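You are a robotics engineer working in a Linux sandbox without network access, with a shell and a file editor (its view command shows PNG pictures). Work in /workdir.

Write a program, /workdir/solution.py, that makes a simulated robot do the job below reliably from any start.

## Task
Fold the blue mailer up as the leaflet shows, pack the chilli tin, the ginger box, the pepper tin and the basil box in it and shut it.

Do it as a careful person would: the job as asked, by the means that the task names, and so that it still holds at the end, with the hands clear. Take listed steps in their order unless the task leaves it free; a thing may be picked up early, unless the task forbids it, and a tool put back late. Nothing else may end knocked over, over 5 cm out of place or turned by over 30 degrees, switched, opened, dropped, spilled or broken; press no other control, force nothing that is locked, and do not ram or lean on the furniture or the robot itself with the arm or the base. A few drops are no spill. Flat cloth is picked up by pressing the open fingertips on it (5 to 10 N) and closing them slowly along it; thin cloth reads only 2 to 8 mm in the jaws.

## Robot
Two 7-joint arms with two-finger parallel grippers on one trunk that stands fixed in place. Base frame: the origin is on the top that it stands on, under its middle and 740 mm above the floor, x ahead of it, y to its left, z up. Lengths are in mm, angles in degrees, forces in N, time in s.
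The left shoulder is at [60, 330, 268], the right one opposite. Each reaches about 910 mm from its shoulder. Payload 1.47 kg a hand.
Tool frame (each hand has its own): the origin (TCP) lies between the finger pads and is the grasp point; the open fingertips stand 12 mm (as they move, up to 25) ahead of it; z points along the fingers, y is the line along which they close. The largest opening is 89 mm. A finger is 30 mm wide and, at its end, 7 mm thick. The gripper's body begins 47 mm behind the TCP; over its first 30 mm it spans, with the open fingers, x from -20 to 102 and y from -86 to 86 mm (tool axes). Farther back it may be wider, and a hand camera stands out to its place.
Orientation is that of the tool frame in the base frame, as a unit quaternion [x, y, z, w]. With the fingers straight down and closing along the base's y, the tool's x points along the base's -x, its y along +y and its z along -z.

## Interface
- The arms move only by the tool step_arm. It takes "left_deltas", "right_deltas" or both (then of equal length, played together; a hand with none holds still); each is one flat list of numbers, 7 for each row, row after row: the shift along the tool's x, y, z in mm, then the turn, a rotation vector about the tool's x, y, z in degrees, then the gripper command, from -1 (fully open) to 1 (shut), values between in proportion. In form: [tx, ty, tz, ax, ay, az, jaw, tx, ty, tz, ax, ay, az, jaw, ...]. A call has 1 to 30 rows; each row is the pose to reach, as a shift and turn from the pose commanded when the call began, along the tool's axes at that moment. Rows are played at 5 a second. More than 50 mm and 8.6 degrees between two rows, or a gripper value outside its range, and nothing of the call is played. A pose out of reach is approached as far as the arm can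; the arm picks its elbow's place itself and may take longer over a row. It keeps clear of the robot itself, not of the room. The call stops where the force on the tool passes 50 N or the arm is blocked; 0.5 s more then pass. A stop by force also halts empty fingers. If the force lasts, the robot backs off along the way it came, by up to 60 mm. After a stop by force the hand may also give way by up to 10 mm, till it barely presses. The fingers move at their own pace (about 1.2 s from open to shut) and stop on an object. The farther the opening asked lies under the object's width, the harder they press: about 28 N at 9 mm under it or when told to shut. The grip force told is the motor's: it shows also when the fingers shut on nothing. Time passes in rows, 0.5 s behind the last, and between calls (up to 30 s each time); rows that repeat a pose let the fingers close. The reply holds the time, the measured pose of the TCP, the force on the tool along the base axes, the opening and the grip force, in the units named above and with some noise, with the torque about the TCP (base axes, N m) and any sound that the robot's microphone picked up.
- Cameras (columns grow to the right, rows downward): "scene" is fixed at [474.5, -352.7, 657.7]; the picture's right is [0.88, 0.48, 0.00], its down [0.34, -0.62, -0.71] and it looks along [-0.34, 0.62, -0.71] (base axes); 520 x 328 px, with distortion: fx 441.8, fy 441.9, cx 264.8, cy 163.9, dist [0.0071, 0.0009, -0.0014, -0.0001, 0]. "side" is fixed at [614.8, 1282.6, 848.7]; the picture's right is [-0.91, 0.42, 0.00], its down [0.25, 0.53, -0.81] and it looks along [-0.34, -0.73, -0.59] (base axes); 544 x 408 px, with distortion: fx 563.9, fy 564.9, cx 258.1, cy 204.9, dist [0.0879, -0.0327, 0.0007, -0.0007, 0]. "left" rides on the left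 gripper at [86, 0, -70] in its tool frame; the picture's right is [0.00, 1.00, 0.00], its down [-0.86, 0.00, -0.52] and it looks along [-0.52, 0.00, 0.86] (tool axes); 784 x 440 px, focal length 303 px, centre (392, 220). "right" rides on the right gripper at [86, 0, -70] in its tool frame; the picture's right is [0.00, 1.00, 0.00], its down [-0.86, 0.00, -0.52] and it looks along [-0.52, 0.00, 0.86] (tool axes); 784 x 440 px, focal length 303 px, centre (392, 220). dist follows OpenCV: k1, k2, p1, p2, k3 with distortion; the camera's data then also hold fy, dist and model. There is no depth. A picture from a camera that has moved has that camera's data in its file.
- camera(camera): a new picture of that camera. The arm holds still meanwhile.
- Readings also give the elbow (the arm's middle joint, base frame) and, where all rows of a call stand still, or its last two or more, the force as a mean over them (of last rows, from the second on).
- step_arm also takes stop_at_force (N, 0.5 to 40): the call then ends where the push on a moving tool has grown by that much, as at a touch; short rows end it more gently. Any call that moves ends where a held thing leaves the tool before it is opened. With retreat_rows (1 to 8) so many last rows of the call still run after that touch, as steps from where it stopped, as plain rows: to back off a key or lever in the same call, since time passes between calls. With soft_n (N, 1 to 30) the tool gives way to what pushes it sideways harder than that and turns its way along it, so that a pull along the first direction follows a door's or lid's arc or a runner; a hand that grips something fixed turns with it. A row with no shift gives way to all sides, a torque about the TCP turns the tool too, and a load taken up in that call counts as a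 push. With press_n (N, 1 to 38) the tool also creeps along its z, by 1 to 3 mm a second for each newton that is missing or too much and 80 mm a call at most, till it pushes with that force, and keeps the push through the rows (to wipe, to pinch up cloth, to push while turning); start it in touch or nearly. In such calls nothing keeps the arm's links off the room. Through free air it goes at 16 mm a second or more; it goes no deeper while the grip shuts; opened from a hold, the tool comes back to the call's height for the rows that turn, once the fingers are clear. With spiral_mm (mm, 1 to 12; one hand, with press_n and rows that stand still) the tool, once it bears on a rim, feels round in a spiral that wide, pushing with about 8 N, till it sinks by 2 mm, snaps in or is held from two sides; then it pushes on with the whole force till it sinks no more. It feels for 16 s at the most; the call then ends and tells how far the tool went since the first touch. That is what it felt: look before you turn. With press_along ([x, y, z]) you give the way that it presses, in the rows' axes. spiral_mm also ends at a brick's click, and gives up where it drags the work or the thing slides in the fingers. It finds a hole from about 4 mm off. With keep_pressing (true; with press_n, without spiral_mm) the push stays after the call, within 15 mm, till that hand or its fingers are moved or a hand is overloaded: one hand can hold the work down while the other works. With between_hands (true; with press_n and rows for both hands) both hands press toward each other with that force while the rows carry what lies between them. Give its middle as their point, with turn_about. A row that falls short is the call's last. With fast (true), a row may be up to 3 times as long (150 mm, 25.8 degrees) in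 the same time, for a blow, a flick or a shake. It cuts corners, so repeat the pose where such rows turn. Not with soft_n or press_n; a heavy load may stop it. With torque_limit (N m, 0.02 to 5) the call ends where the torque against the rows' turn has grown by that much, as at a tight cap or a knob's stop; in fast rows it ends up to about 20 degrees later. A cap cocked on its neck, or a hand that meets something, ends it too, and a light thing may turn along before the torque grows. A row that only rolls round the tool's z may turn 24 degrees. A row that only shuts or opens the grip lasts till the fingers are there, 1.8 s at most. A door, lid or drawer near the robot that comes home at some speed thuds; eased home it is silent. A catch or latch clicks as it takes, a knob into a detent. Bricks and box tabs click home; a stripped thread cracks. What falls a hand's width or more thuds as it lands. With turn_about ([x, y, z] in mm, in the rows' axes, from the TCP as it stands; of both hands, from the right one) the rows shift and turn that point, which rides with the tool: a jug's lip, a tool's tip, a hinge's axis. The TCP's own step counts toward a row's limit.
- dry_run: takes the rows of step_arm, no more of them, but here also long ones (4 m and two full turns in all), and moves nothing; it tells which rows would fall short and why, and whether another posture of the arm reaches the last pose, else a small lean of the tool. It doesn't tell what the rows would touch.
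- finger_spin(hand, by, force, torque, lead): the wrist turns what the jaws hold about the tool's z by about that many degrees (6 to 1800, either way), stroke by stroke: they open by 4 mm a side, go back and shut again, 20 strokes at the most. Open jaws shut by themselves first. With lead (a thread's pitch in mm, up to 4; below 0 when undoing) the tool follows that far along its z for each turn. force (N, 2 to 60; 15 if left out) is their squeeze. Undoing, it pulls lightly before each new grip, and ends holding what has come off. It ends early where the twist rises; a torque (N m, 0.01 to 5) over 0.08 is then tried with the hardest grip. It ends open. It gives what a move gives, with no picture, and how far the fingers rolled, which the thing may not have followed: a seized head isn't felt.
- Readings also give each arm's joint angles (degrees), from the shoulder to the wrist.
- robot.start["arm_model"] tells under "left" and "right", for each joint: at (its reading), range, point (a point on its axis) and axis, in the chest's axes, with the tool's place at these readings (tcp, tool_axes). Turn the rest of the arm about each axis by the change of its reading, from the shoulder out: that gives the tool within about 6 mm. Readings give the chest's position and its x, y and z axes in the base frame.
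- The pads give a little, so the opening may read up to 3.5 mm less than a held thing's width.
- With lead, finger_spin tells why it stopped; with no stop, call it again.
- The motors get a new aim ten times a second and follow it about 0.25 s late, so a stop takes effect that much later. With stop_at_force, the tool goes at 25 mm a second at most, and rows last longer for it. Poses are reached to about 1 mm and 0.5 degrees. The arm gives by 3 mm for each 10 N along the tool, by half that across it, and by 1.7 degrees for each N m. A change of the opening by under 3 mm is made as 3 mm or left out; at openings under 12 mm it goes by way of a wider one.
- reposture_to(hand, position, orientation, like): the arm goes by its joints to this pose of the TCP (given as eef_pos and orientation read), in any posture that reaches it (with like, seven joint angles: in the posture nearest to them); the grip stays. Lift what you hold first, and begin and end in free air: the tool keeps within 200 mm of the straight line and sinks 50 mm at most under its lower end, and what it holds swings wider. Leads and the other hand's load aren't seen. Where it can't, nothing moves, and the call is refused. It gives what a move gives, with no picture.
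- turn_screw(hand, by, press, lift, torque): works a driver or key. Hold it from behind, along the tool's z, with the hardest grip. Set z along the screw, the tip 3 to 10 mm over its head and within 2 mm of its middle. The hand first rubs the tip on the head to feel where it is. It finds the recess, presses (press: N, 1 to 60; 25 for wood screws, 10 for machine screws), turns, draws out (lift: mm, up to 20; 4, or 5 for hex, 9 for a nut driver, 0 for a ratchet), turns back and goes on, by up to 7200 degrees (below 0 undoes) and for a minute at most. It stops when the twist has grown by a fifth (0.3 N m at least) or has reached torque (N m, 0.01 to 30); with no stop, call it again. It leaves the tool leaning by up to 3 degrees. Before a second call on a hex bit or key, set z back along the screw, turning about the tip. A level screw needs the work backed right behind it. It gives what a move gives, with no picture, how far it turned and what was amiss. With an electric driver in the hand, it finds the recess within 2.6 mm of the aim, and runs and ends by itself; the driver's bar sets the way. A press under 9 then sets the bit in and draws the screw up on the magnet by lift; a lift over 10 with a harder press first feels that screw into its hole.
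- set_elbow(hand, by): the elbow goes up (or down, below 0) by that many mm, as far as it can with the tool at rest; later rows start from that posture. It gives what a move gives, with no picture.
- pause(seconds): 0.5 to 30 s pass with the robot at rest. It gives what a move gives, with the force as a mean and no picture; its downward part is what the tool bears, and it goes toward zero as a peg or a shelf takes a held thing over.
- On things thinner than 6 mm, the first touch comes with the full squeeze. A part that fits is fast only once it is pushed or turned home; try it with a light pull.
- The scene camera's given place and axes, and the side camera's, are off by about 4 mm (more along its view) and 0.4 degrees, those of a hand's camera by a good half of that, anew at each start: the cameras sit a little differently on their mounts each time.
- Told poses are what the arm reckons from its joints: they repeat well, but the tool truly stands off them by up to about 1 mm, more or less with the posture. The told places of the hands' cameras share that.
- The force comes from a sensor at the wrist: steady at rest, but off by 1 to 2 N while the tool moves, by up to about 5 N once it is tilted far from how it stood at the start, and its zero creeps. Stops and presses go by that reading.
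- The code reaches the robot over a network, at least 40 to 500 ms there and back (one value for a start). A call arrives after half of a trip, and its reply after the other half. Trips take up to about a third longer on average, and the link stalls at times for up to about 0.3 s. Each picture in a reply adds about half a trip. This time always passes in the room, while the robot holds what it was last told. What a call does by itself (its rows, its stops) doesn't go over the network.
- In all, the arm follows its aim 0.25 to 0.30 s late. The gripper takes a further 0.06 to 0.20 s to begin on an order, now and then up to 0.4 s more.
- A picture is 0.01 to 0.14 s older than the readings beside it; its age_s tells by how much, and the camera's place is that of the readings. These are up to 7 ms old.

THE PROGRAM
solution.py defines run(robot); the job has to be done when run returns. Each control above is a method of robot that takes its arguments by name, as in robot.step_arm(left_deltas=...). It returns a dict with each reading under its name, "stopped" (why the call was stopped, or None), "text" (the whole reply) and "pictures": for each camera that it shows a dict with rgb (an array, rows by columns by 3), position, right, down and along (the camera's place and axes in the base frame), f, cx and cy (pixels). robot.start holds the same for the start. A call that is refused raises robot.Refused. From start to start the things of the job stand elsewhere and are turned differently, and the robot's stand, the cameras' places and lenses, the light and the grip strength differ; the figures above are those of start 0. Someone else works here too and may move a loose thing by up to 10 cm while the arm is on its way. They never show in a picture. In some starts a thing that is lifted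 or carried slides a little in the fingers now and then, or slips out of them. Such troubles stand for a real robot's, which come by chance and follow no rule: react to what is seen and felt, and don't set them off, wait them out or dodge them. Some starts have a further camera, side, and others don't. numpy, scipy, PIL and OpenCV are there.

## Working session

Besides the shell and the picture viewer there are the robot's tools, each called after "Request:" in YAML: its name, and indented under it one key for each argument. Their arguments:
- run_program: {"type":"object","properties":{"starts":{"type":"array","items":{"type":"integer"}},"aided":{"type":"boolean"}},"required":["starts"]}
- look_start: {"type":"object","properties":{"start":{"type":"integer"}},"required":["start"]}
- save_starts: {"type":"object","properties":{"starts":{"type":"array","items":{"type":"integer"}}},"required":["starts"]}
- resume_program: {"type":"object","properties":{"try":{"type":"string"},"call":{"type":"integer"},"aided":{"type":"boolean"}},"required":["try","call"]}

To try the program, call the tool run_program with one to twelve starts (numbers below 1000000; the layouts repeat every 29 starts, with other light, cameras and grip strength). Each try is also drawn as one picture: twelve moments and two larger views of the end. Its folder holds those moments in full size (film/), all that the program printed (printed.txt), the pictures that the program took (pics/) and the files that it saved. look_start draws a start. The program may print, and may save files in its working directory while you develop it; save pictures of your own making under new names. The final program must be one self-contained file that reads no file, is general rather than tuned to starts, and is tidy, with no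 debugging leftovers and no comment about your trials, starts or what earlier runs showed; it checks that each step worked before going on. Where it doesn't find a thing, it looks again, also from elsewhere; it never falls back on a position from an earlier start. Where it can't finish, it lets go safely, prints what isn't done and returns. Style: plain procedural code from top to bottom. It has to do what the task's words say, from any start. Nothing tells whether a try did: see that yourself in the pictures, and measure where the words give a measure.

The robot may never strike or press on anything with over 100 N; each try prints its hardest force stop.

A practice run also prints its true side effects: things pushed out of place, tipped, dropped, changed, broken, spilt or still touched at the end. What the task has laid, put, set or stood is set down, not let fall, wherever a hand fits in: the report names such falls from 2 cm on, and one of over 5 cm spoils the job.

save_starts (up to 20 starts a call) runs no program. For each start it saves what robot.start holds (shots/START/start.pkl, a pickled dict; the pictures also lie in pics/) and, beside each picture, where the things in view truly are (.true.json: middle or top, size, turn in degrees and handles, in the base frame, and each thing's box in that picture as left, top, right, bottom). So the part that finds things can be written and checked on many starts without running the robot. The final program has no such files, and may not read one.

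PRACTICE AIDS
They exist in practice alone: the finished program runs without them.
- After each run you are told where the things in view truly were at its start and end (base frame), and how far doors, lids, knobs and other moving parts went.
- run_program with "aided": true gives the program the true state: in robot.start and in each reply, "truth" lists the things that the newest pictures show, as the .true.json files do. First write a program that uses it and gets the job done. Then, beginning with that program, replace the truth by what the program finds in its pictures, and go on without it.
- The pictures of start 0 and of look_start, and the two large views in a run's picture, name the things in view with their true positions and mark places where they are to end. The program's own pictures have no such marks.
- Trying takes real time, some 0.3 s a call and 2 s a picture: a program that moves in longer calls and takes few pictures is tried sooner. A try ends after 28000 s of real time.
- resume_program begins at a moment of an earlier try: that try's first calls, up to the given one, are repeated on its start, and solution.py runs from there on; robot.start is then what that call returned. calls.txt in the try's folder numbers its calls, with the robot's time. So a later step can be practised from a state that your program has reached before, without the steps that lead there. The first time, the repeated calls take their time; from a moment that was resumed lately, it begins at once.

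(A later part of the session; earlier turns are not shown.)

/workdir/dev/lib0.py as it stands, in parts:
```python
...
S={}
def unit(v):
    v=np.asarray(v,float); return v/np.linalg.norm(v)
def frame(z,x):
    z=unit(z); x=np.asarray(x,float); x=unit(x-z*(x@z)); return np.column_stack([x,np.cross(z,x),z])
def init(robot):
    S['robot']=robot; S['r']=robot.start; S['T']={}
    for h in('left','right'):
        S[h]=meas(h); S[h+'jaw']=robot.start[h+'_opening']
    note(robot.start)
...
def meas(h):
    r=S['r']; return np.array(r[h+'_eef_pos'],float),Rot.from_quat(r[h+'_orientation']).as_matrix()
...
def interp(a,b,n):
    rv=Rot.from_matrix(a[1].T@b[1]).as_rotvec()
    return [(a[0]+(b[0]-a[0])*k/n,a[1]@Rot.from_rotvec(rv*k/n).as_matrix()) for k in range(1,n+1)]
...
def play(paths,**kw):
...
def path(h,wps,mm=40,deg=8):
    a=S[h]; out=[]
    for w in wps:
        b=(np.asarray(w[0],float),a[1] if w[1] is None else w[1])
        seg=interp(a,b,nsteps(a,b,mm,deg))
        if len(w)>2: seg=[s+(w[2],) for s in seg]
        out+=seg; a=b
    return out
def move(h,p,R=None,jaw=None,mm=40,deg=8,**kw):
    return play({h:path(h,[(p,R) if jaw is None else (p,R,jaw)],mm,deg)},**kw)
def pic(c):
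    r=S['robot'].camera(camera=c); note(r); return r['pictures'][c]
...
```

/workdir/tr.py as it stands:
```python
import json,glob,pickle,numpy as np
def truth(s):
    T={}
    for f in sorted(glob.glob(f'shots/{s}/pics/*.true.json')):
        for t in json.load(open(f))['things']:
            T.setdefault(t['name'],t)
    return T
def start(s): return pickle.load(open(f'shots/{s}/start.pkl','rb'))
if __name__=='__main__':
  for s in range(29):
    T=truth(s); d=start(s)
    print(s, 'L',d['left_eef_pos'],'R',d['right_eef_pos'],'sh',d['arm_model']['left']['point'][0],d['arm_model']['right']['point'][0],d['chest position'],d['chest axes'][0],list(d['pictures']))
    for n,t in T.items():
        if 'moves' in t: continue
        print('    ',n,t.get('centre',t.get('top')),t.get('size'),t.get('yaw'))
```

View /tmp/a.png

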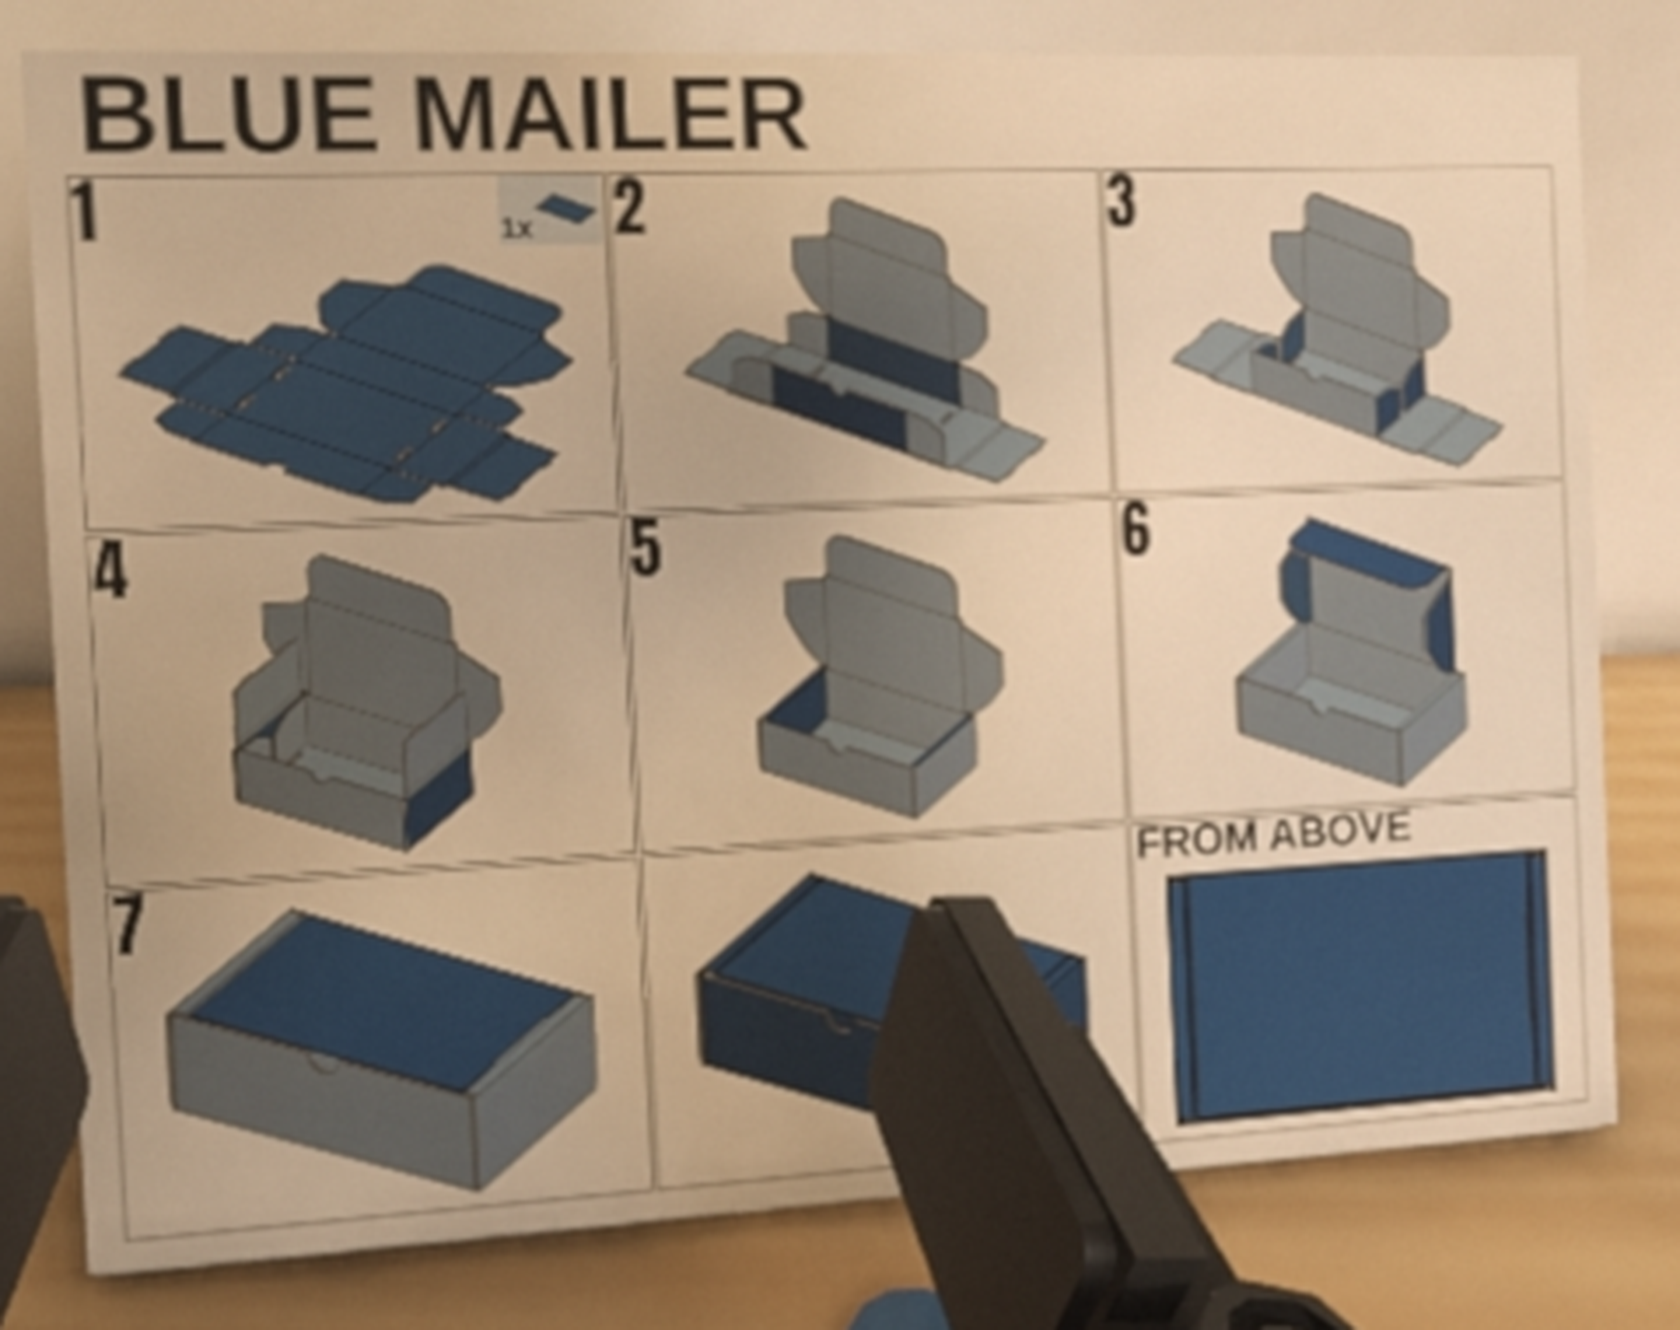

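View /tmp/b.png

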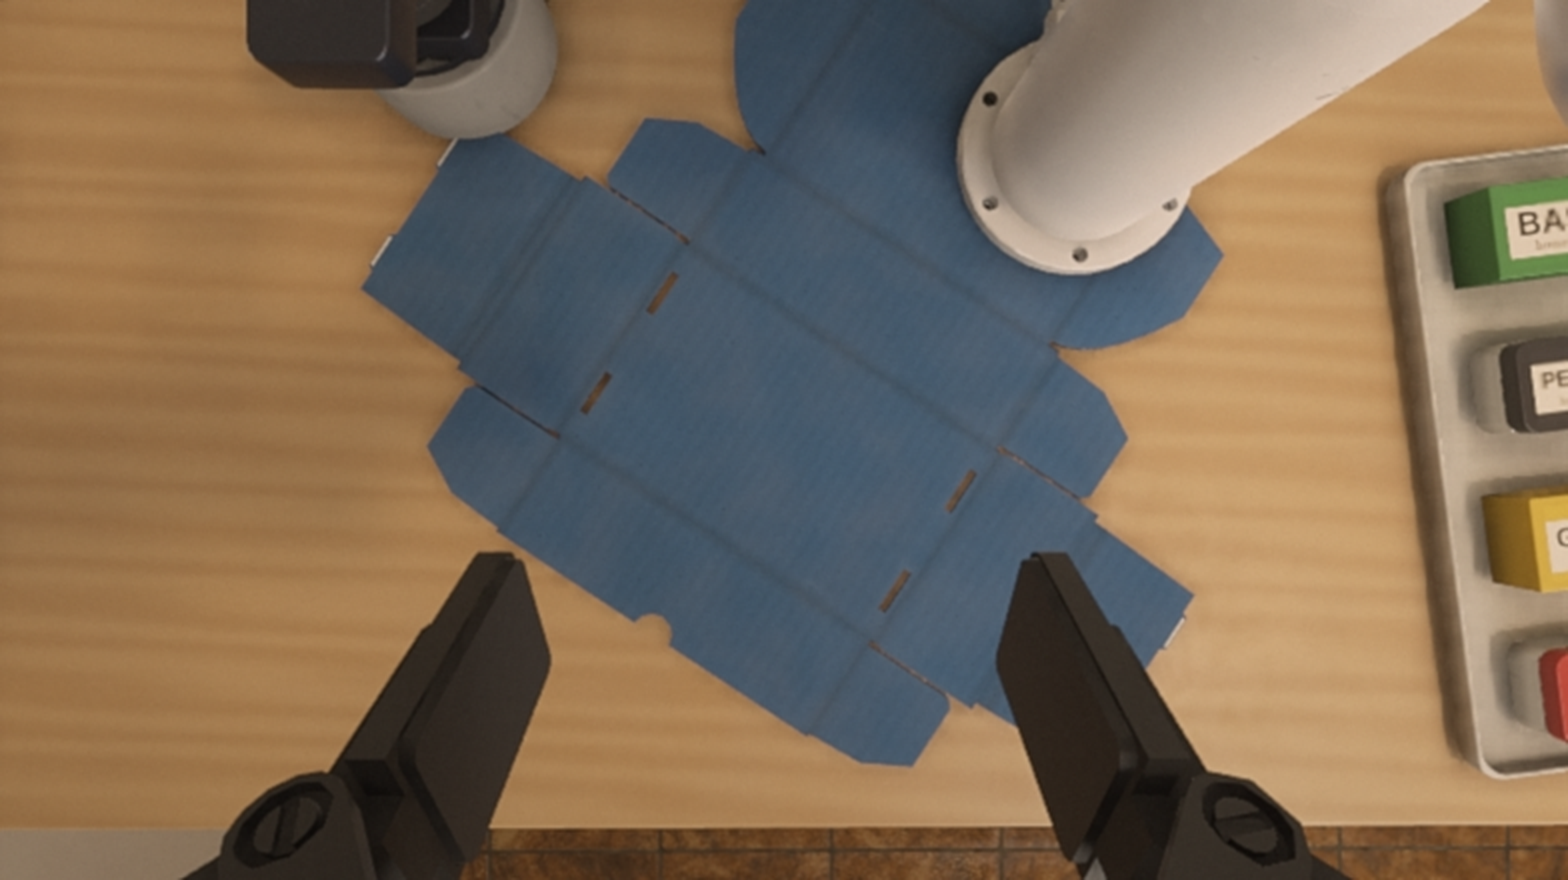

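```bash
cd /workdir; cat > dev/e2.py <<'E'
import io,contextlib
def run(robot):
    init(robot)
    h='right'
    R0=frame([0,0,-1],[-1,0,0])
    def touch(R,jaw,z0):
        with contextlib.redirect_stdout(io.StringIO()):
            move(h,[S[h][0][0],S[h][0][1],z0+30],None)
            move(h,[280,-200,z0+30],R,jaw)
            play({h:[(S[h][0],R,jaw)]*2})
            move(h,[280,-200,z0],R,jaw)
            r=move(h,[280,-200,-20],R,jaw,mm=3,stop_at_force=4)
            z=r[h+'_eef_pos'][2]
            r0=move(h,[280,-200,z+3],R,jaw)
            r=move(h,[280,-200,z-1.0],R,jaw,mm=1)
        f=r[h+'_contact_force'][2]-r0[h+'_contact_force'][2]
        return z,r[h+'_eef_pos'][2],round(f,1),r[h+'_opening'],r['stopped']
    move(h,[280,-200,200],R0,0)
    for jaw in (0,10,20,35,50,65,78,88.8):
        print('jaw',jaw,touch(R0,jaw,35))
    for a in (10,20,30,45,60,70,80,-15,-30,-40,-50):
        print('about y',a,touch(R0@Rot.from_euler('y',-a,degrees=True).as_matrix().T,0,45))
    for a in (10,20,30,45,55,65,75):
        print('about x',a,touch(R0@Rot.from_euler('x',-a,degrees=True).as_matrix(),0,50))
    pic('scene');pic('right')
    move(h,[280,-200,200],R0,0)
E
cat dev/lib0.py dev/e2.py > solution.py
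```

```text
(no output)
```

Request:
run_program:
  starts: [0]
  aided: true

```text
start 0: the program crashed; ended at 151 s after 116 calls; force stops 1, the hardest at 50 N; side effects: none; picture: runs/004_start0/film.png
truly, at the start (base frame, mm): blue mailer middle [214.0, 170.0, 2.0], turned 56.0 degrees; chilli tin middle [342.0, 600.0, 15.0], turned 97.0 degrees; blue mailer inside top [211.0, 172.0, 3.0], turned 56.0 degrees; ginger box middle [262.0, 590.0, 15.0], turned 97.0 degrees; pepper tin middle [183.0, 580.0, 15.0], turned 97.0 degrees; basil box middle [103.0, 570.0, 15.0], turned 97.0 degrees; green napkin middle [203.0, 836.0, 18.0], its own corners [[233.0, 820.0, 1.0], [243.0, 941.0, 10.0], [107.0, 831.0, 51.0], [133.0, 759.0, 1.0]], 30% lying open; blue checked towel middle [-76.0, 843.0, 16.0], its own corners [[58.0, 832.0, 1.0], [13.0, 906.0, 5.0], [-216.0, 831.0, 3.0], [-114.0, 706.0, 1.0]], 30% lying open; white parts tray middle [223.0, 585.0, 6.0], turned 97.0 degrees; blue mailer front wall middle [291.0, 119.0, 2.0], turned to 0.0 degrees (shut 90.0, open 0.0); blue mailer right front ear middle [361.0, 226.0, 2.0], turned to -0.0 degrees (shut 90.0, open 0.0); blue mailer left front ear middle [220.0, 13.0, 2.0], turned to -0.0 degrees (shut 90.0, open 0.0); blue mailer right outer wall middle [289.0, 283.0, 2.0], turned to 0.0 degrees (shut 90.0, open 0.0); blue mailer right wall top middle [308.0, 312.0, 2.0], turned to 0.0 degrees (shut 90.0, open 0.0); blue mailer left outer wall middle [139.0, 58.0, 2.0], turned to 0.0 degrees (shut 90.0, open 0.0); blue mailer right inner wall middle [327.0, 340.0, 2.0], turned to 0.0 degrees (shut 90.0, open 0.0)
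truly, at the end (base frame, mm): blue mailer middle [214.0, 170.0, 2.0], turned 56.0 degrees; chilli tin middle [342.0, 600.0, 15.0], turned 97.0 degrees; blue mailer inside top [211.0, 172.0, 3.0], turned 56.0 degrees; ginger box middle [262.0, 590.0, 15.0], turned 97.0 degrees; pepper tin middle [183.0, 580.0, 15.0], turned 97.0 degrees; basil box middle [103.0, 570.0, 15.0], turned 97.0 degrees; blue mailer left front ear middle [220.0, 13.0, 2.0], turned to -0.0 degrees (shut 90.0, open 0.0); blue mailer left inner wall middle [101.0, 0.0, 2.0], turned to 0.0 degrees (shut 90.0, open 0.0); blue mailer left wall top middle [120.0, 29.0, 2.0], turned to 0.0 degrees (shut 90.0, open 0.0); blue mailer left outer wall middle [139.0, 58.0, 2.0], turned to 0.0 degrees (shut 90.0, open 0.0); green napkin middle [203.0, 836.0, 18.0], its own corners [[233.0, 820.0, 1.0], [243.0, 941.0, 10.0], [107.0, 831.0, 51.0], [133.0, 759.0, 1.0]], 30% lying open; blue mailer front wall middle [291.0, 119.0, 2.0], turned to 0.0 degrees (shut 90.0, open 0.0); blue checked towel middle [-76.0, 843.0, 16.0], its own corners [[58.0, 832.0, 1.0], [13.0, 906.0, 5.0], [-216.0, 831.0, 3.0], [-114.0, 706.0, 1.0]], 30% lying open; white parts tray middle [223.0, 585.0, 6.0], turned 97.0 degrees; blue mailer left back ear middle [67.0, 115.0, 2.0], turned to 0.0 degrees (shut 90.0, open 0.0); blue mailer right front ear middle [361.0, 226.0, 2.0], turned to -0.0 degrees (shut 90.0, open 0.0)
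truly, parts that move: blue mailer front wall turns from 90 (shut) to 0 (open) degrees: 0 at the start, 0 to 0 on the way, 0 at the end; blue mailer right front ear turns from 90 (shut) to 0 (open) degrees: -0 at the start, -0 to -0 on the way, -0 at the end; blue mailer left front ear turns from 90 (shut) to 0 (open) degrees: -0 at the start, -0 to -0 on the way, -0 at the end; blue mailer right outer wall turns from 90 (shut) to 0 (open) degrees: 0 at the start, 0 to 0 on the way, 0 at the end; blue mailer right wall top turns from 90 (shut) to 0 (open) degrees: 0 at the start, 0 to 0 on the way, 0 at the end; blue mailer left outer wall turns from 90 (shut) to 0 (open) degrees: 0 at the start, 0 to 0 on the way, 0 at the end; blue mailer right inner wall turns from 90 (shut) to 0 (open) degrees: 0 at the start, 0 to 0 on the way, 0 at the end; blue mailer left inner wall turns from 90 (shut) to 0 (open) degrees: 0 at the start, 0 to 0 on the way, 0 at the end
t=2.2 right [ 279.7 -199.6  199.5] err [-0.3  0.4 -0.5] 0.4 F [-0.6, -0.2, 0.2] op 0.0  
jaw 0 (24.5, 24.6, 2.7, 0.0, None)
jaw 10 (25.3, 25.3, 2.6, 10.0, None)
jaw 20 (25.5, 25.5, 4.0, 20.0, None)
jaw 35 (24.9, 24.8, 2.3, 34.8, None)
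jaw 50 (23.0, 23.0, 3.8, 50.0, None)
jaw 65 (20.3, 20.1, 5.0, 65.2, None)
jaw 78 (16.5, 16.5, 1.5, 78.0, None)
jaw 88.8 (12.3, 12.6, 3.2, 88.8, None)
about y 10 (27.0, 26.9, 1.5, 0.0, None)
about y 20 (28.2, 28.3, 4.5, 0.0, None)
about y 30 (29.0, 28.8, 3.0, 0.0, None)
about y 45 (28.1, 28.0, 4.0, 0.0, None)
about y 60 (25.6, 25.6, 4.6, 0.0, None)
about y 70 (24.3, 23.8, 3.2, 0.0, None)
about y 80 (40.4, 40.3, 2.7, 0.0, None)
about y -15 (27.5, 27.4, 24.0, 0.0, None)
Traceback (most recent call last):
  File "solution.py", line 86, in run
    print('about y',a,touch(R0@Rot.from_euler('y',-a,degrees=True).as_matrix().T,0,45))
                      ~~~~~^^^^^^^^^^^^^^^^^^^^^^^^^^^^^^^^^^^^^^^^^^^^^^^^^^^^^^^^^^^
  File "solution.py", line 74, in touch
    play({h:[(S[h][0],R,jaw)]*2})
    ~~~~^^^^^^^^^^^^^^^^^^^^^^^^^
  File "solution.py", line 39, in play
    r=S['robot'].step_arm(**args,**kw); note(r)
Refused: row 1 steps farther than a row can; nothing moved
```

Request:
save_starts:
  starts: [29,30,31,40,44,49,53,56,57,69,85,86]

```text
shots/29: start.pkl, pics/000_scene.true.json, pics/000_right.true.json, pics/000_left.true.json, pics/000_side.true.json
shots/30: start.pkl, pics/000_scene.true.json, pics/000_right.true.json, pics/000_left.true.json, pics/000_side.true.json
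shots/31: start.pkl, pics/000_scene.true.json, pics/000_right.true.json, pics/000_left.true.json, pics/000_side.true.json
shots/40: start.pkl, pics/000_scene.true.json, pics/000_right.true.json, pics/000_left.true.json, pics/000_side.true.json
shots/44: start.pkl, pics/000_scene.true.json, pics/000_right.true.json, pics/000_left.true.json, pics/000_side.true.json
shots/49: start.pkl, pics/000_scene.true.json, pics/000_right.true.json, pics/000_left.true.json, pics/000_side.true.json
shots/53: start.pkl, pics/000_scene.true.json, pics/000_right.true.json, pics/000_left.true.json, pics/000_side.true.json
shots/56: start.pkl, pics/000_scene.true.json, pics/000_right.true.json, pics/000_left.true.json, pics/000_side.true.json
shots/57: start.pkl, pics/000_scene.true.json, pics/000_right.true.json, pics/000_left.true.json, pics/000_side.true.json
shots/69: start.pkl, pics/000_scene.true.json, pics/000_right.true.json, pics/000_left.true.json, pics/000_side.true.json
shots/85: start.pkl, pics/000_scene.true.json, pics/000_right.true.json, pics/000_left.true.json, pics/000_side.true.json
shots/86: start.pkl, pics/000_scene.true.json, pics/000_right.true.json, pics/000_left.true.json, pics/000_side.true.json
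```

View /workdir/runs/004_start0/film.png

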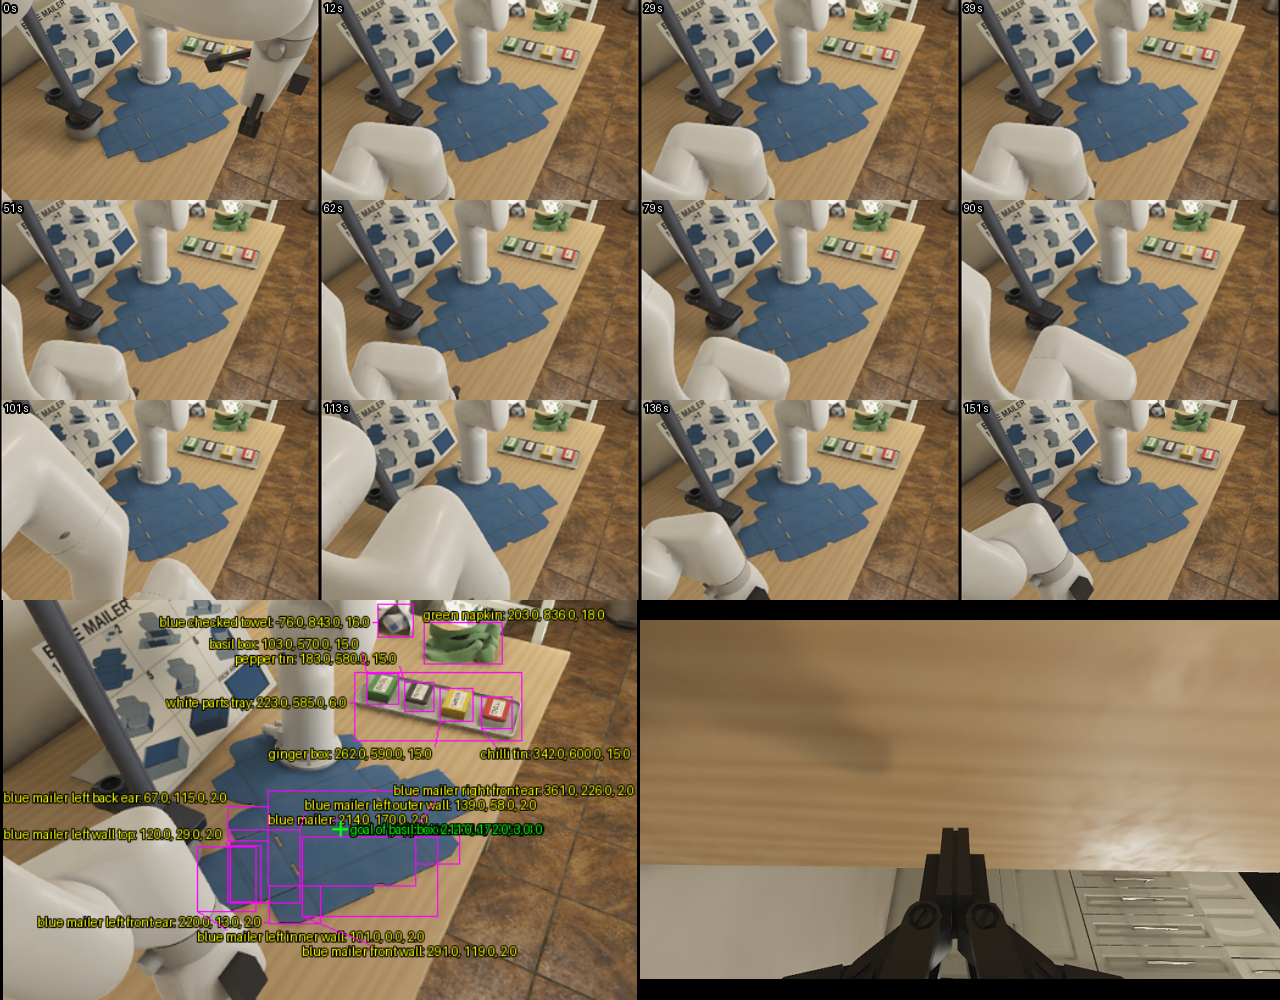

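```bash
cd /workdir; python3 -c "
from tr import *
for s in [0,29,1,30,2,31,11,40,69,15,44,20,49,24,53,27,56,85,28,57,86]:
    T=truth(s); d=start(s)
    g=lambda n:(T[n]['centre'][:2],T[n].get('yaw')) if n in T else None
    print(s,'M',g('blue mailer'),'ch',g('chilli tin'),'nap',g('green napkin'),'L',np.round(d['left_eef_pos']),'R',np.round(d['right_eef_pos']),len(d['pictures']),np.round(d['pictures']['scene']['position']))
"
```

```text
0 M ([214.0, 170.0], 56.0) ch ([342.0, 600.0], 97.0) nap ([203.0, 836.0], None) L [ 69. 730. 265.] R [462.  27. 291.] 4 [ 474. -353.  658.]
29 M ([214.0, 170.0], 56.0) ch ([342.0, 600.0], 97.0) nap ([203.0, 836.0], None) L [ 68. 730. 316.] R [385.  74. 328.] 4 [639. 958. 638.]
1 M ([277.0, 184.0], 96.0) ch ([239.0, 548.0], 109.0) nap ([203.0, 836.0], None) L [ 68. 731. 333.] R [462.  38. 245.] 4 [ 868. 1224.  878.]
30 M ([277.0, 184.0], 96.0) ch ([239.0, 548.0], 109.0) nap ([203.0, 836.0], None) L [ 68. 730. 322.] R [390.  38. 315.] 4 [635. 790. 907.]
2 M ([296.0, 37.0], 117.0) ch ([126.0, 580.0], -92.0) nap ([253.0, 786.0], None) L [ 68. 730. 254.] R [461.  39. 257.] 4 [-106.   46.  795.]
31 M ([296.0, 37.0], 117.0) ch ([126.0, 580.0], -92.0) nap ([253.0, 786.0], None) L [ 68. 731. 303.] R [462.  28. 311.] 4 [-115.   50.  790.]
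11 M ([111.0, -209.0], -46.0) ch ([291.0, -513.0], -57.0) nap None L [386. -70. 340.] R [ 326. -452.  248.] 4 [ 847. -257.  729.]
40 M ([111.0, -209.0], -46.0) ch ([291.0, -513.0], -57.0) nap None L [460. -51. 233.] R [ 186. -710.  335.] 4 [-492. -198.  792.]
69 M ([111.0, -209.0], -46.0) ch ([291.0, -513.0], -57.0) nap None L [459. -57. 213.] R [ 378. -413.  321.] 4 [ 930. -442.  579.]
15 M ([226.0, -252.0], 83.0) ch ([42.0, 168.0], -91.0) nap None L [427. 176. 272.] R [ 451. -243.  238.] 4 [1046.  851. 1180.]
44 M ([226.0, -252.0], 83.0) ch ([42.0, 168.0], -91.0) nap None L [440. 143. 256.] R [ 427. -177.  247.] 4 [ 574.  503. 1183.]
20 M ([153.0, -122.0], 12.0) ch ([482.0, 87.0], 28.0) nap ([593.0, 377.0], None) L [374. 273. 312.] R [381. -89. 334.] 4 [ 818.  429. 1191.]
49 M ([153.0, -122.0], 12.0) ch ([482.0, 87.0], 28.0) nap ([593.0, 377.0], None) L [484. 324. 320.] R [386. -64. 294.] 4 [685. 391. 889.]
24 M ([230.0, -156.0], 80.0) ch ([353.0, 206.0], 91.0) nap None L [439. 334. 292.] R [386. -70. 300.] 4 [1414.  687. 1028.]
53 M ([230.0, -156.0], 80.0) ch ([353.0, 206.0], 91.0) nap None L [369. 280. 328.] R [ 448. -115.  264.] 4 [ 505. -694.  684.]
27 M ([498.0, -298.0], 112.0) ch ([272.0, 52.0], 147.0) nap None L [463. -20. 338.] R [ 420. -413.  277.] 4 [1010. -520.  749.]
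56 M ([498.0, -298.0], 112.0) ch ([272.0, 52.0], 147.0) nap None L [490. -12. 258.] R [ 445. -494.  244.] 4 [159. 292. 825.]
85 M ([498.0, -298.0], 112.0) ch ([272.0, 52.0], 147.0) nap None L [566.  12. 240.] R [ 336. -318.  342.] 4 [ 910. -293.  895.]
28 M ([149.0, -129.0], -75.0) ch ([161.0, -551.0], -69.0) nap ([148.0, -786.0], None) L [458. -66. 261.] R [  69. -730.  342.] 4 [-468.   95.  689.]
57 M ([149.0, -129.0], -75.0) ch ([161.0, -551.0], -69.0) nap ([148.0, -786.0], None) L [390. -33. 334.] R [  69. -731.  243.] 4 [ 561. -991.  714.]
86 M ([149.0, -129.0], -75.0) ch ([160.0, -551.0], -69.0) nap ([147.0, -786.0], None) L [460. -49. 212.] R [  68. -731.  262.] 4 [ 522. -823.  896.]
```

```bash
cd /workdir; cat >> dev/lib0.py <<'E'
import io,contextlib
def quiet(): return contextlib.redirect_stdout(io.StringIO())
def tipz(j): return float(np.interp(j,[0,10,20,35,50,65,78,88.8],[25.3,26.1,26.5,25.6,24.1,21.4,17.2,13.4]))
def Rz(a): return Rot.from_euler('z',a,degrees=True).as_matrix()
def setM(c=None,yaw=None):
    m=S['T'].get('blue mailer')
    if c is None: c,yaw=m['centre'],m['yaw']
    S['M']=(np.array([c[0],c[1],0.]),Rz(yaw))
def W(p): return S['M'][0]+S['M'][1]@np.asarray(p,float)
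def D(v): return S['M'][1]@np.asarray(v,float)
def tip(p,z,x,jaw=0,off=(0,0)):
    R=frame(D(z),D(x)); return (W(p)-R@[off[0],off[1],tipz(jaw)],R,jaw)
def go(h,*wps,mm=40,deg=8,**kw): return play({h:path(h,wps,mm,deg)},**kw)
def look(*cams,tag=''):
    S['T']={}
    for c in cams: pic(c)
    T=S['T']; m=T.get('blue mailer')
    print('   ##',tag,m and (m['centre'],m['yaw'],m['tilt']),{''.join(w[0] for w in n.split()[2:]):int(t['now']) for n,t in T.items() if 'now' in t and abs(t['now'])>0})
E
cat > dev/e3.py <<'E'
def run(robot):
    init(robot); setM()
    dn=[0,0,-1]
    go('right',tip([0,0,100],dn,[0,1,0],80),tip([0,0,10],dn,[0,1,0],80))
    go('right',tip([0,0,-3],dn,[0,1,0],80),mm=2,stop_at_force=4)
    z=S['right'][0][2]
    setM([250,0],90)
    a=S['right']; b=tip([0,0,0],dn,[0,1,0],80); b[0][2]=z
    P=interp(a,b,30)
    for k in range(3):
        play({'right':[(np.r_[p[:2],S['right'][0][2]],R) for p,R in P[k*10:k*10+10]]},press_n=8)
        S['right']=(np.r_[S['right'][0][:2],meas('right')[0][2]],S['right'][1])
        look('right')
    go('right',tip([0,0,100],dn,[0,1,0],80),tip([0,0,250],dn,[0,1,0],80))
    look('right','scene','side')
E
cat dev/lib0.py dev/e3.py > solution.py
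```

```text
(no output)
```

Request:
run_program:
  starts: [29]
  aided: true

```text
start 29: the program ran to its end; ended at 14 s after 12 calls; force stops 0; side effects: none; picture: runs/006_start29/film.png
truly, at the start (base frame, mm): blue mailer middle [214.0, 170.0, 2.0], turned 56.0 degrees; chilli tin middle [342.0, 600.0, 15.0], turned 97.0 degrees; blue mailer inside top [211.0, 172.0, 3.0], turned 56.0 degrees; ginger box middle [262.0, 590.0, 15.0], turned 97.0 degrees; pepper tin middle [183.0, 580.0, 15.0], turned 97.0 degrees; basil box middle [103.0, 570.0, 15.0], turned 97.0 degrees; blue mailer front wall middle [291.0, 119.0, 2.0], turned to 0.0 degrees (shut 90.0, open 0.0); green napkin middle [203.0, 836.0, 18.0], its own corners [[233.0, 820.0, 1.0], [243.0, 941.0, 10.0], [107.0, 831.0, 51.0], [133.0, 759.0, 1.0]], 30% lying open; blue checked towel middle [-76.0, 843.0, 16.0], its own corners [[58.0, 832.0, 1.0], [13.0, 906.0, 5.0], [-216.0, 831.0, 3.0], [-114.0, 706.0, 1.0]], 30% lying open; blue mailer right front ear middle [361.0, 226.0, 2.0], turned to -0.0 degrees (shut 90.0, open 0.0); blue mailer left front ear middle [220.0, 13.0, 2.0], turned to -0.0 degrees (shut 90.0, open 0.0); white parts tray middle [223.0, 585.0, 6.0], turned 97.0 degrees; blue mailer right outer wall middle [289.0, 283.0, 2.0], turned to 0.0 degrees (shut 90.0, open 0.0); blue mailer left outer wall middle [139.0, 58.0, 2.0], turned to 0.0 degrees (shut 90.0, open 0.0); blue mailer right wall top middle [308.0, 312.0, 2.0], turned to 0.0 degrees (shut 90.0, open 0.0); blue mailer left wall top middle [120.0, 29.0, 2.0], turned to 0.0 degrees (shut 90.0, open 0.0)
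truly, at the end (base frame, mm): blue mailer middle [239.0, 86.0, 2.0], turned 61.0 degrees; chilli tin middle [342.0, 600.0, 15.0], turned 97.0 degrees; blue mailer inside top [235.0, 88.0, 3.0], turned 61.0 degrees; ginger box middle [262.0, 590.0, 15.0], turned 97.0 degrees; pepper tin middle [183.0, 580.0, 15.0], turned 97.0 degrees; basil box middle [103.0, 570.0, 15.0], turned 97.0 degrees; blue mailer left front ear middle [258.0, -70.0, 2.0], turned to -0.0 degrees (shut 90.0, open 0.0); blue mailer left outer wall middle [174.0, -32.0, 2.0], turned to 0.0 degrees (shut 90.0, open 0.0); blue mailer front wall middle [320.0, 41.0, 2.0], turned to 0.0 degrees (shut 90.0, open 0.0); blue mailer left wall top middle [157.0, -63.0, 2.0], turned to 0.0 degrees (shut 90.0, open 0.0); blue mailer left inner wall middle [140.0, -93.0, 2.0], turned to 0.0 degrees (shut 90.0, open 0.0); blue mailer left back ear middle [97.0, 18.0, 2.0], turned to 0.0 degrees (shut 90.0, open 0.0); blue mailer back wall middle [157.0, 131.0, 2.0], turned to 0.0 degrees (shut 90.0, open 0.0); blue mailer right front ear middle [380.0, 153.0, 2.0], turned to 0.0 degrees (shut 90.0, open 0.0); blue mailer right outer wall middle [304.0, 204.0, 2.0], turned to -0.0 degrees (shut 90.0, open 0.0); blue mailer left lid wing middle [21.0, 74.0, 2.0], turned to 0.1 degrees (shut 90.0, open 0.0)
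truly, parts that move: blue mailer front wall turns from 90 (shut) to 0 (open) degrees: 0 at the start, 0 to 0.1 on the way, 0 at the end; blue mailer right front ear turns from 90 (shut) to 0 (open) degrees: -0 at the start, -0 to -0 on the way, 0 at the end; blue mailer left front ear turns from 90 (shut) to 0 (open) degrees: -0 at the start, -0 to -0 on the way, -0 at the end; blue mailer right outer wall turns from 90 (shut) to 0 (open) degrees: 0 at the start, 0 to 0.1 on the way, -0 at the end; blue mailer left outer wall turns from 90 (shut) to 0 (open) degrees: 0 at the start, 0 to 0 on the way, 0 at the end; blue mailer right wall top turns from 90 (shut) to 0 (open) degrees: 0 at the start, 0 to 0 on the way, -0 at the end; blue mailer left wall top turns from 90 (shut) to 0 (open) degrees: 0 at the start, 0 to 0 on the way, 0 at the end; blue mailer back wall turns from 90 (shut) to 0 (open) degrees: -0 at the start, -0 to -0 on the way, 0 at the end
t=2.8 right [214.4 171.1  27.4] err [0.4 1.1 0.9] 0.3 F [-0.1, 0.0, 0.1] op 80.0  
t=4.8 right [214.1 170.8  18.9] err [0.1 0.8 5.4] 0.3 F [-0.1, 0.1, 0.9] op 80.0 stopped in row 7 (right hand): the force on the tool changed by as much as was asked; the commanded pose now lies on the row's line, as far along as the tool got 
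t=7.3 right [225.9 117.   18.1] err [-0.2  3.1 -0.8] 0.7 F [-0.9, 2.8, 6.4] op 81.1  
   ##  ([225.0, 145.0, 2.0], 58.0, 0) {'fw': 0, 'row': 0}
t=10.0 right [238.3  60.5  17.9] err [ 0.3  3.6 -0.2] 0.8 F [-1.0, 2.8, 8.2] op 81.1  
   ##  ([234.0, 117.0, 2.0], 59.0, 0) {'fw': 0, 'row': 0}
t=12.9 right [250.5   2.7  18.3] err [0.5 2.7 0.4] 0.6 F [-0.7, 2.8, 6.9] op 81.1  
   ##  ([239.0, 87.0, 2.0], 61.0, 0) {'llw': 0}
t=13.8 right [249.   -1.3  71.5] err [  -1.    -1.3 -195. ] 0.3 F [0.1, -0.1, -0.2] op 80.0 stopped in row 2 (right hand): the held thing left the tool; the commanded pose is now the measured one 
   ##  ([239.0, 86.0, 2.0], 61.0, 0) {'llw': 0}
```

View /workdir/runs/006_start29/film.png

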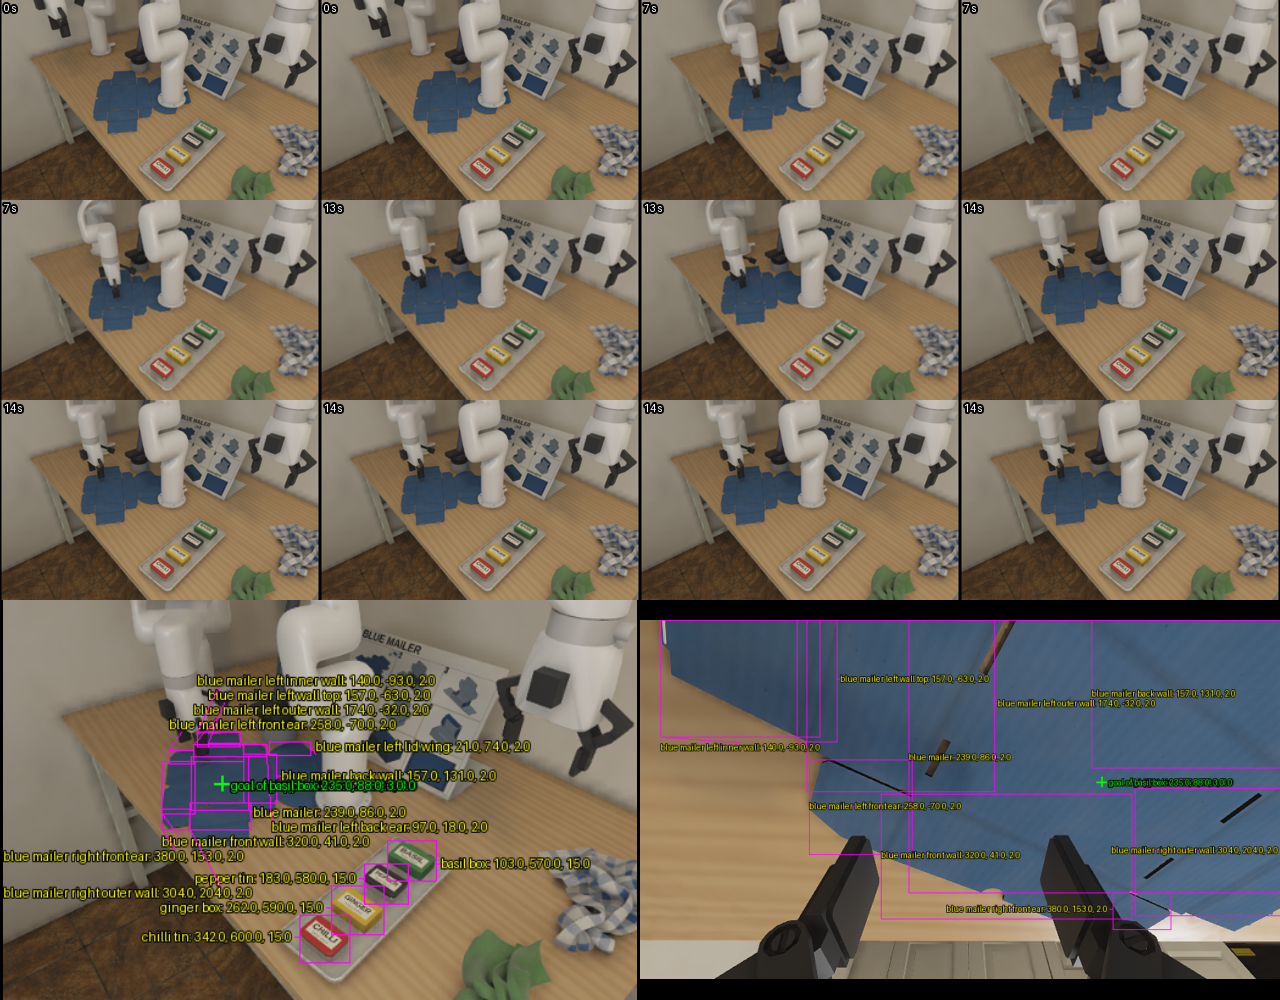

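```bash
cd /workdir; cat >> dev/lib0.py <<'E'
def sc(a): return np.sin(np.radians(a)),np.cos(np.radians(a))
def lean(a,d):
    s,c=sc(a); d=unit([d[0],d[1],0]); return np.array([0,0,-c])-s*d
def hold(h,p,z,x,F=20):
    go(h,tip([p[0],p[1],120],z,x),tip([p[0],p[1],16],z,x))
    go(h,tip([p[0],p[1],-3],z,x),mm=2,stop_at_force=4)
    play({h:[S[h]]*5},press_n=F,press_along=list(S[h][1].T@[0,0,-1.]),keep_pressing=True)
    S[h]=(meas(h)[0],S[h][1])
E
cat > dev/e4.py <<'E'
def run(robot):
    init(robot); setM()
    dn=[0,0,-1]
    go('left',([330,560,300],frame(dn,[-1,0.3,0]),0),([400,300,260],frame(dn,[-.5,1,0]),0))
    hold('left',[70,30],lean(25,[1,0.3]),[1,0,0])
    h='right'; X=[0,1,0]; X=[-1,0,0]
    u=-60
    go(h,tip([u,-140,120],dn,X),tip([u,-140,10],dn,X))
    go(h,tip([u,-140,-3],dn,X),mm=2,stop_at_force=3)
    go(h,tip([u,-140,0.5],dn,X))
    go(h,tip([u,-120,0.5],dn,X),mm=1,stop_at_force=3)
    v0=(S['M'][1].T@(S[h][0]-S['M'][0]))[1]; print('v0',v0)
    look('right','left')
    L=63
    for a in (0,3,6,10,15,20,30,40):
        s,c=sc(a)
        go(h,tip([u,v0+1+L*(1-c),0.5+L*s*(1 if a<25 else .8)],dn,X),mm=3)
        look('scene',tag=a)
    look('right','left')
    for a in (60,90,110,130):
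        for b in range(50,a+1,10):
            s,c=sc(b); r=40
            with quiet(): go(h,tip([u,-61.5-r*c-7-1.5*s,1.5+r*s-1.5*c+(0 if b<=90 else 1)],dn,X),mm=10)
        play({h:[S[h]]*3})
        look('scene',tag=f'at {a}')
        go(h,tip([u,-140,60],dn,X),mm=15)
        play({h:[S[h]]*3})
        look('scene',tag=f'rel {a}')
        robot.pause(seconds=10)
        look('scene',tag=f'rel+10 {a}')
        go(h,tip([u,-140,10],dn,X),mm=15)
    look('right','left','side')
E
cat dev/lib0.py dev/e4.py > solution.py
```

```text
(no output)
```

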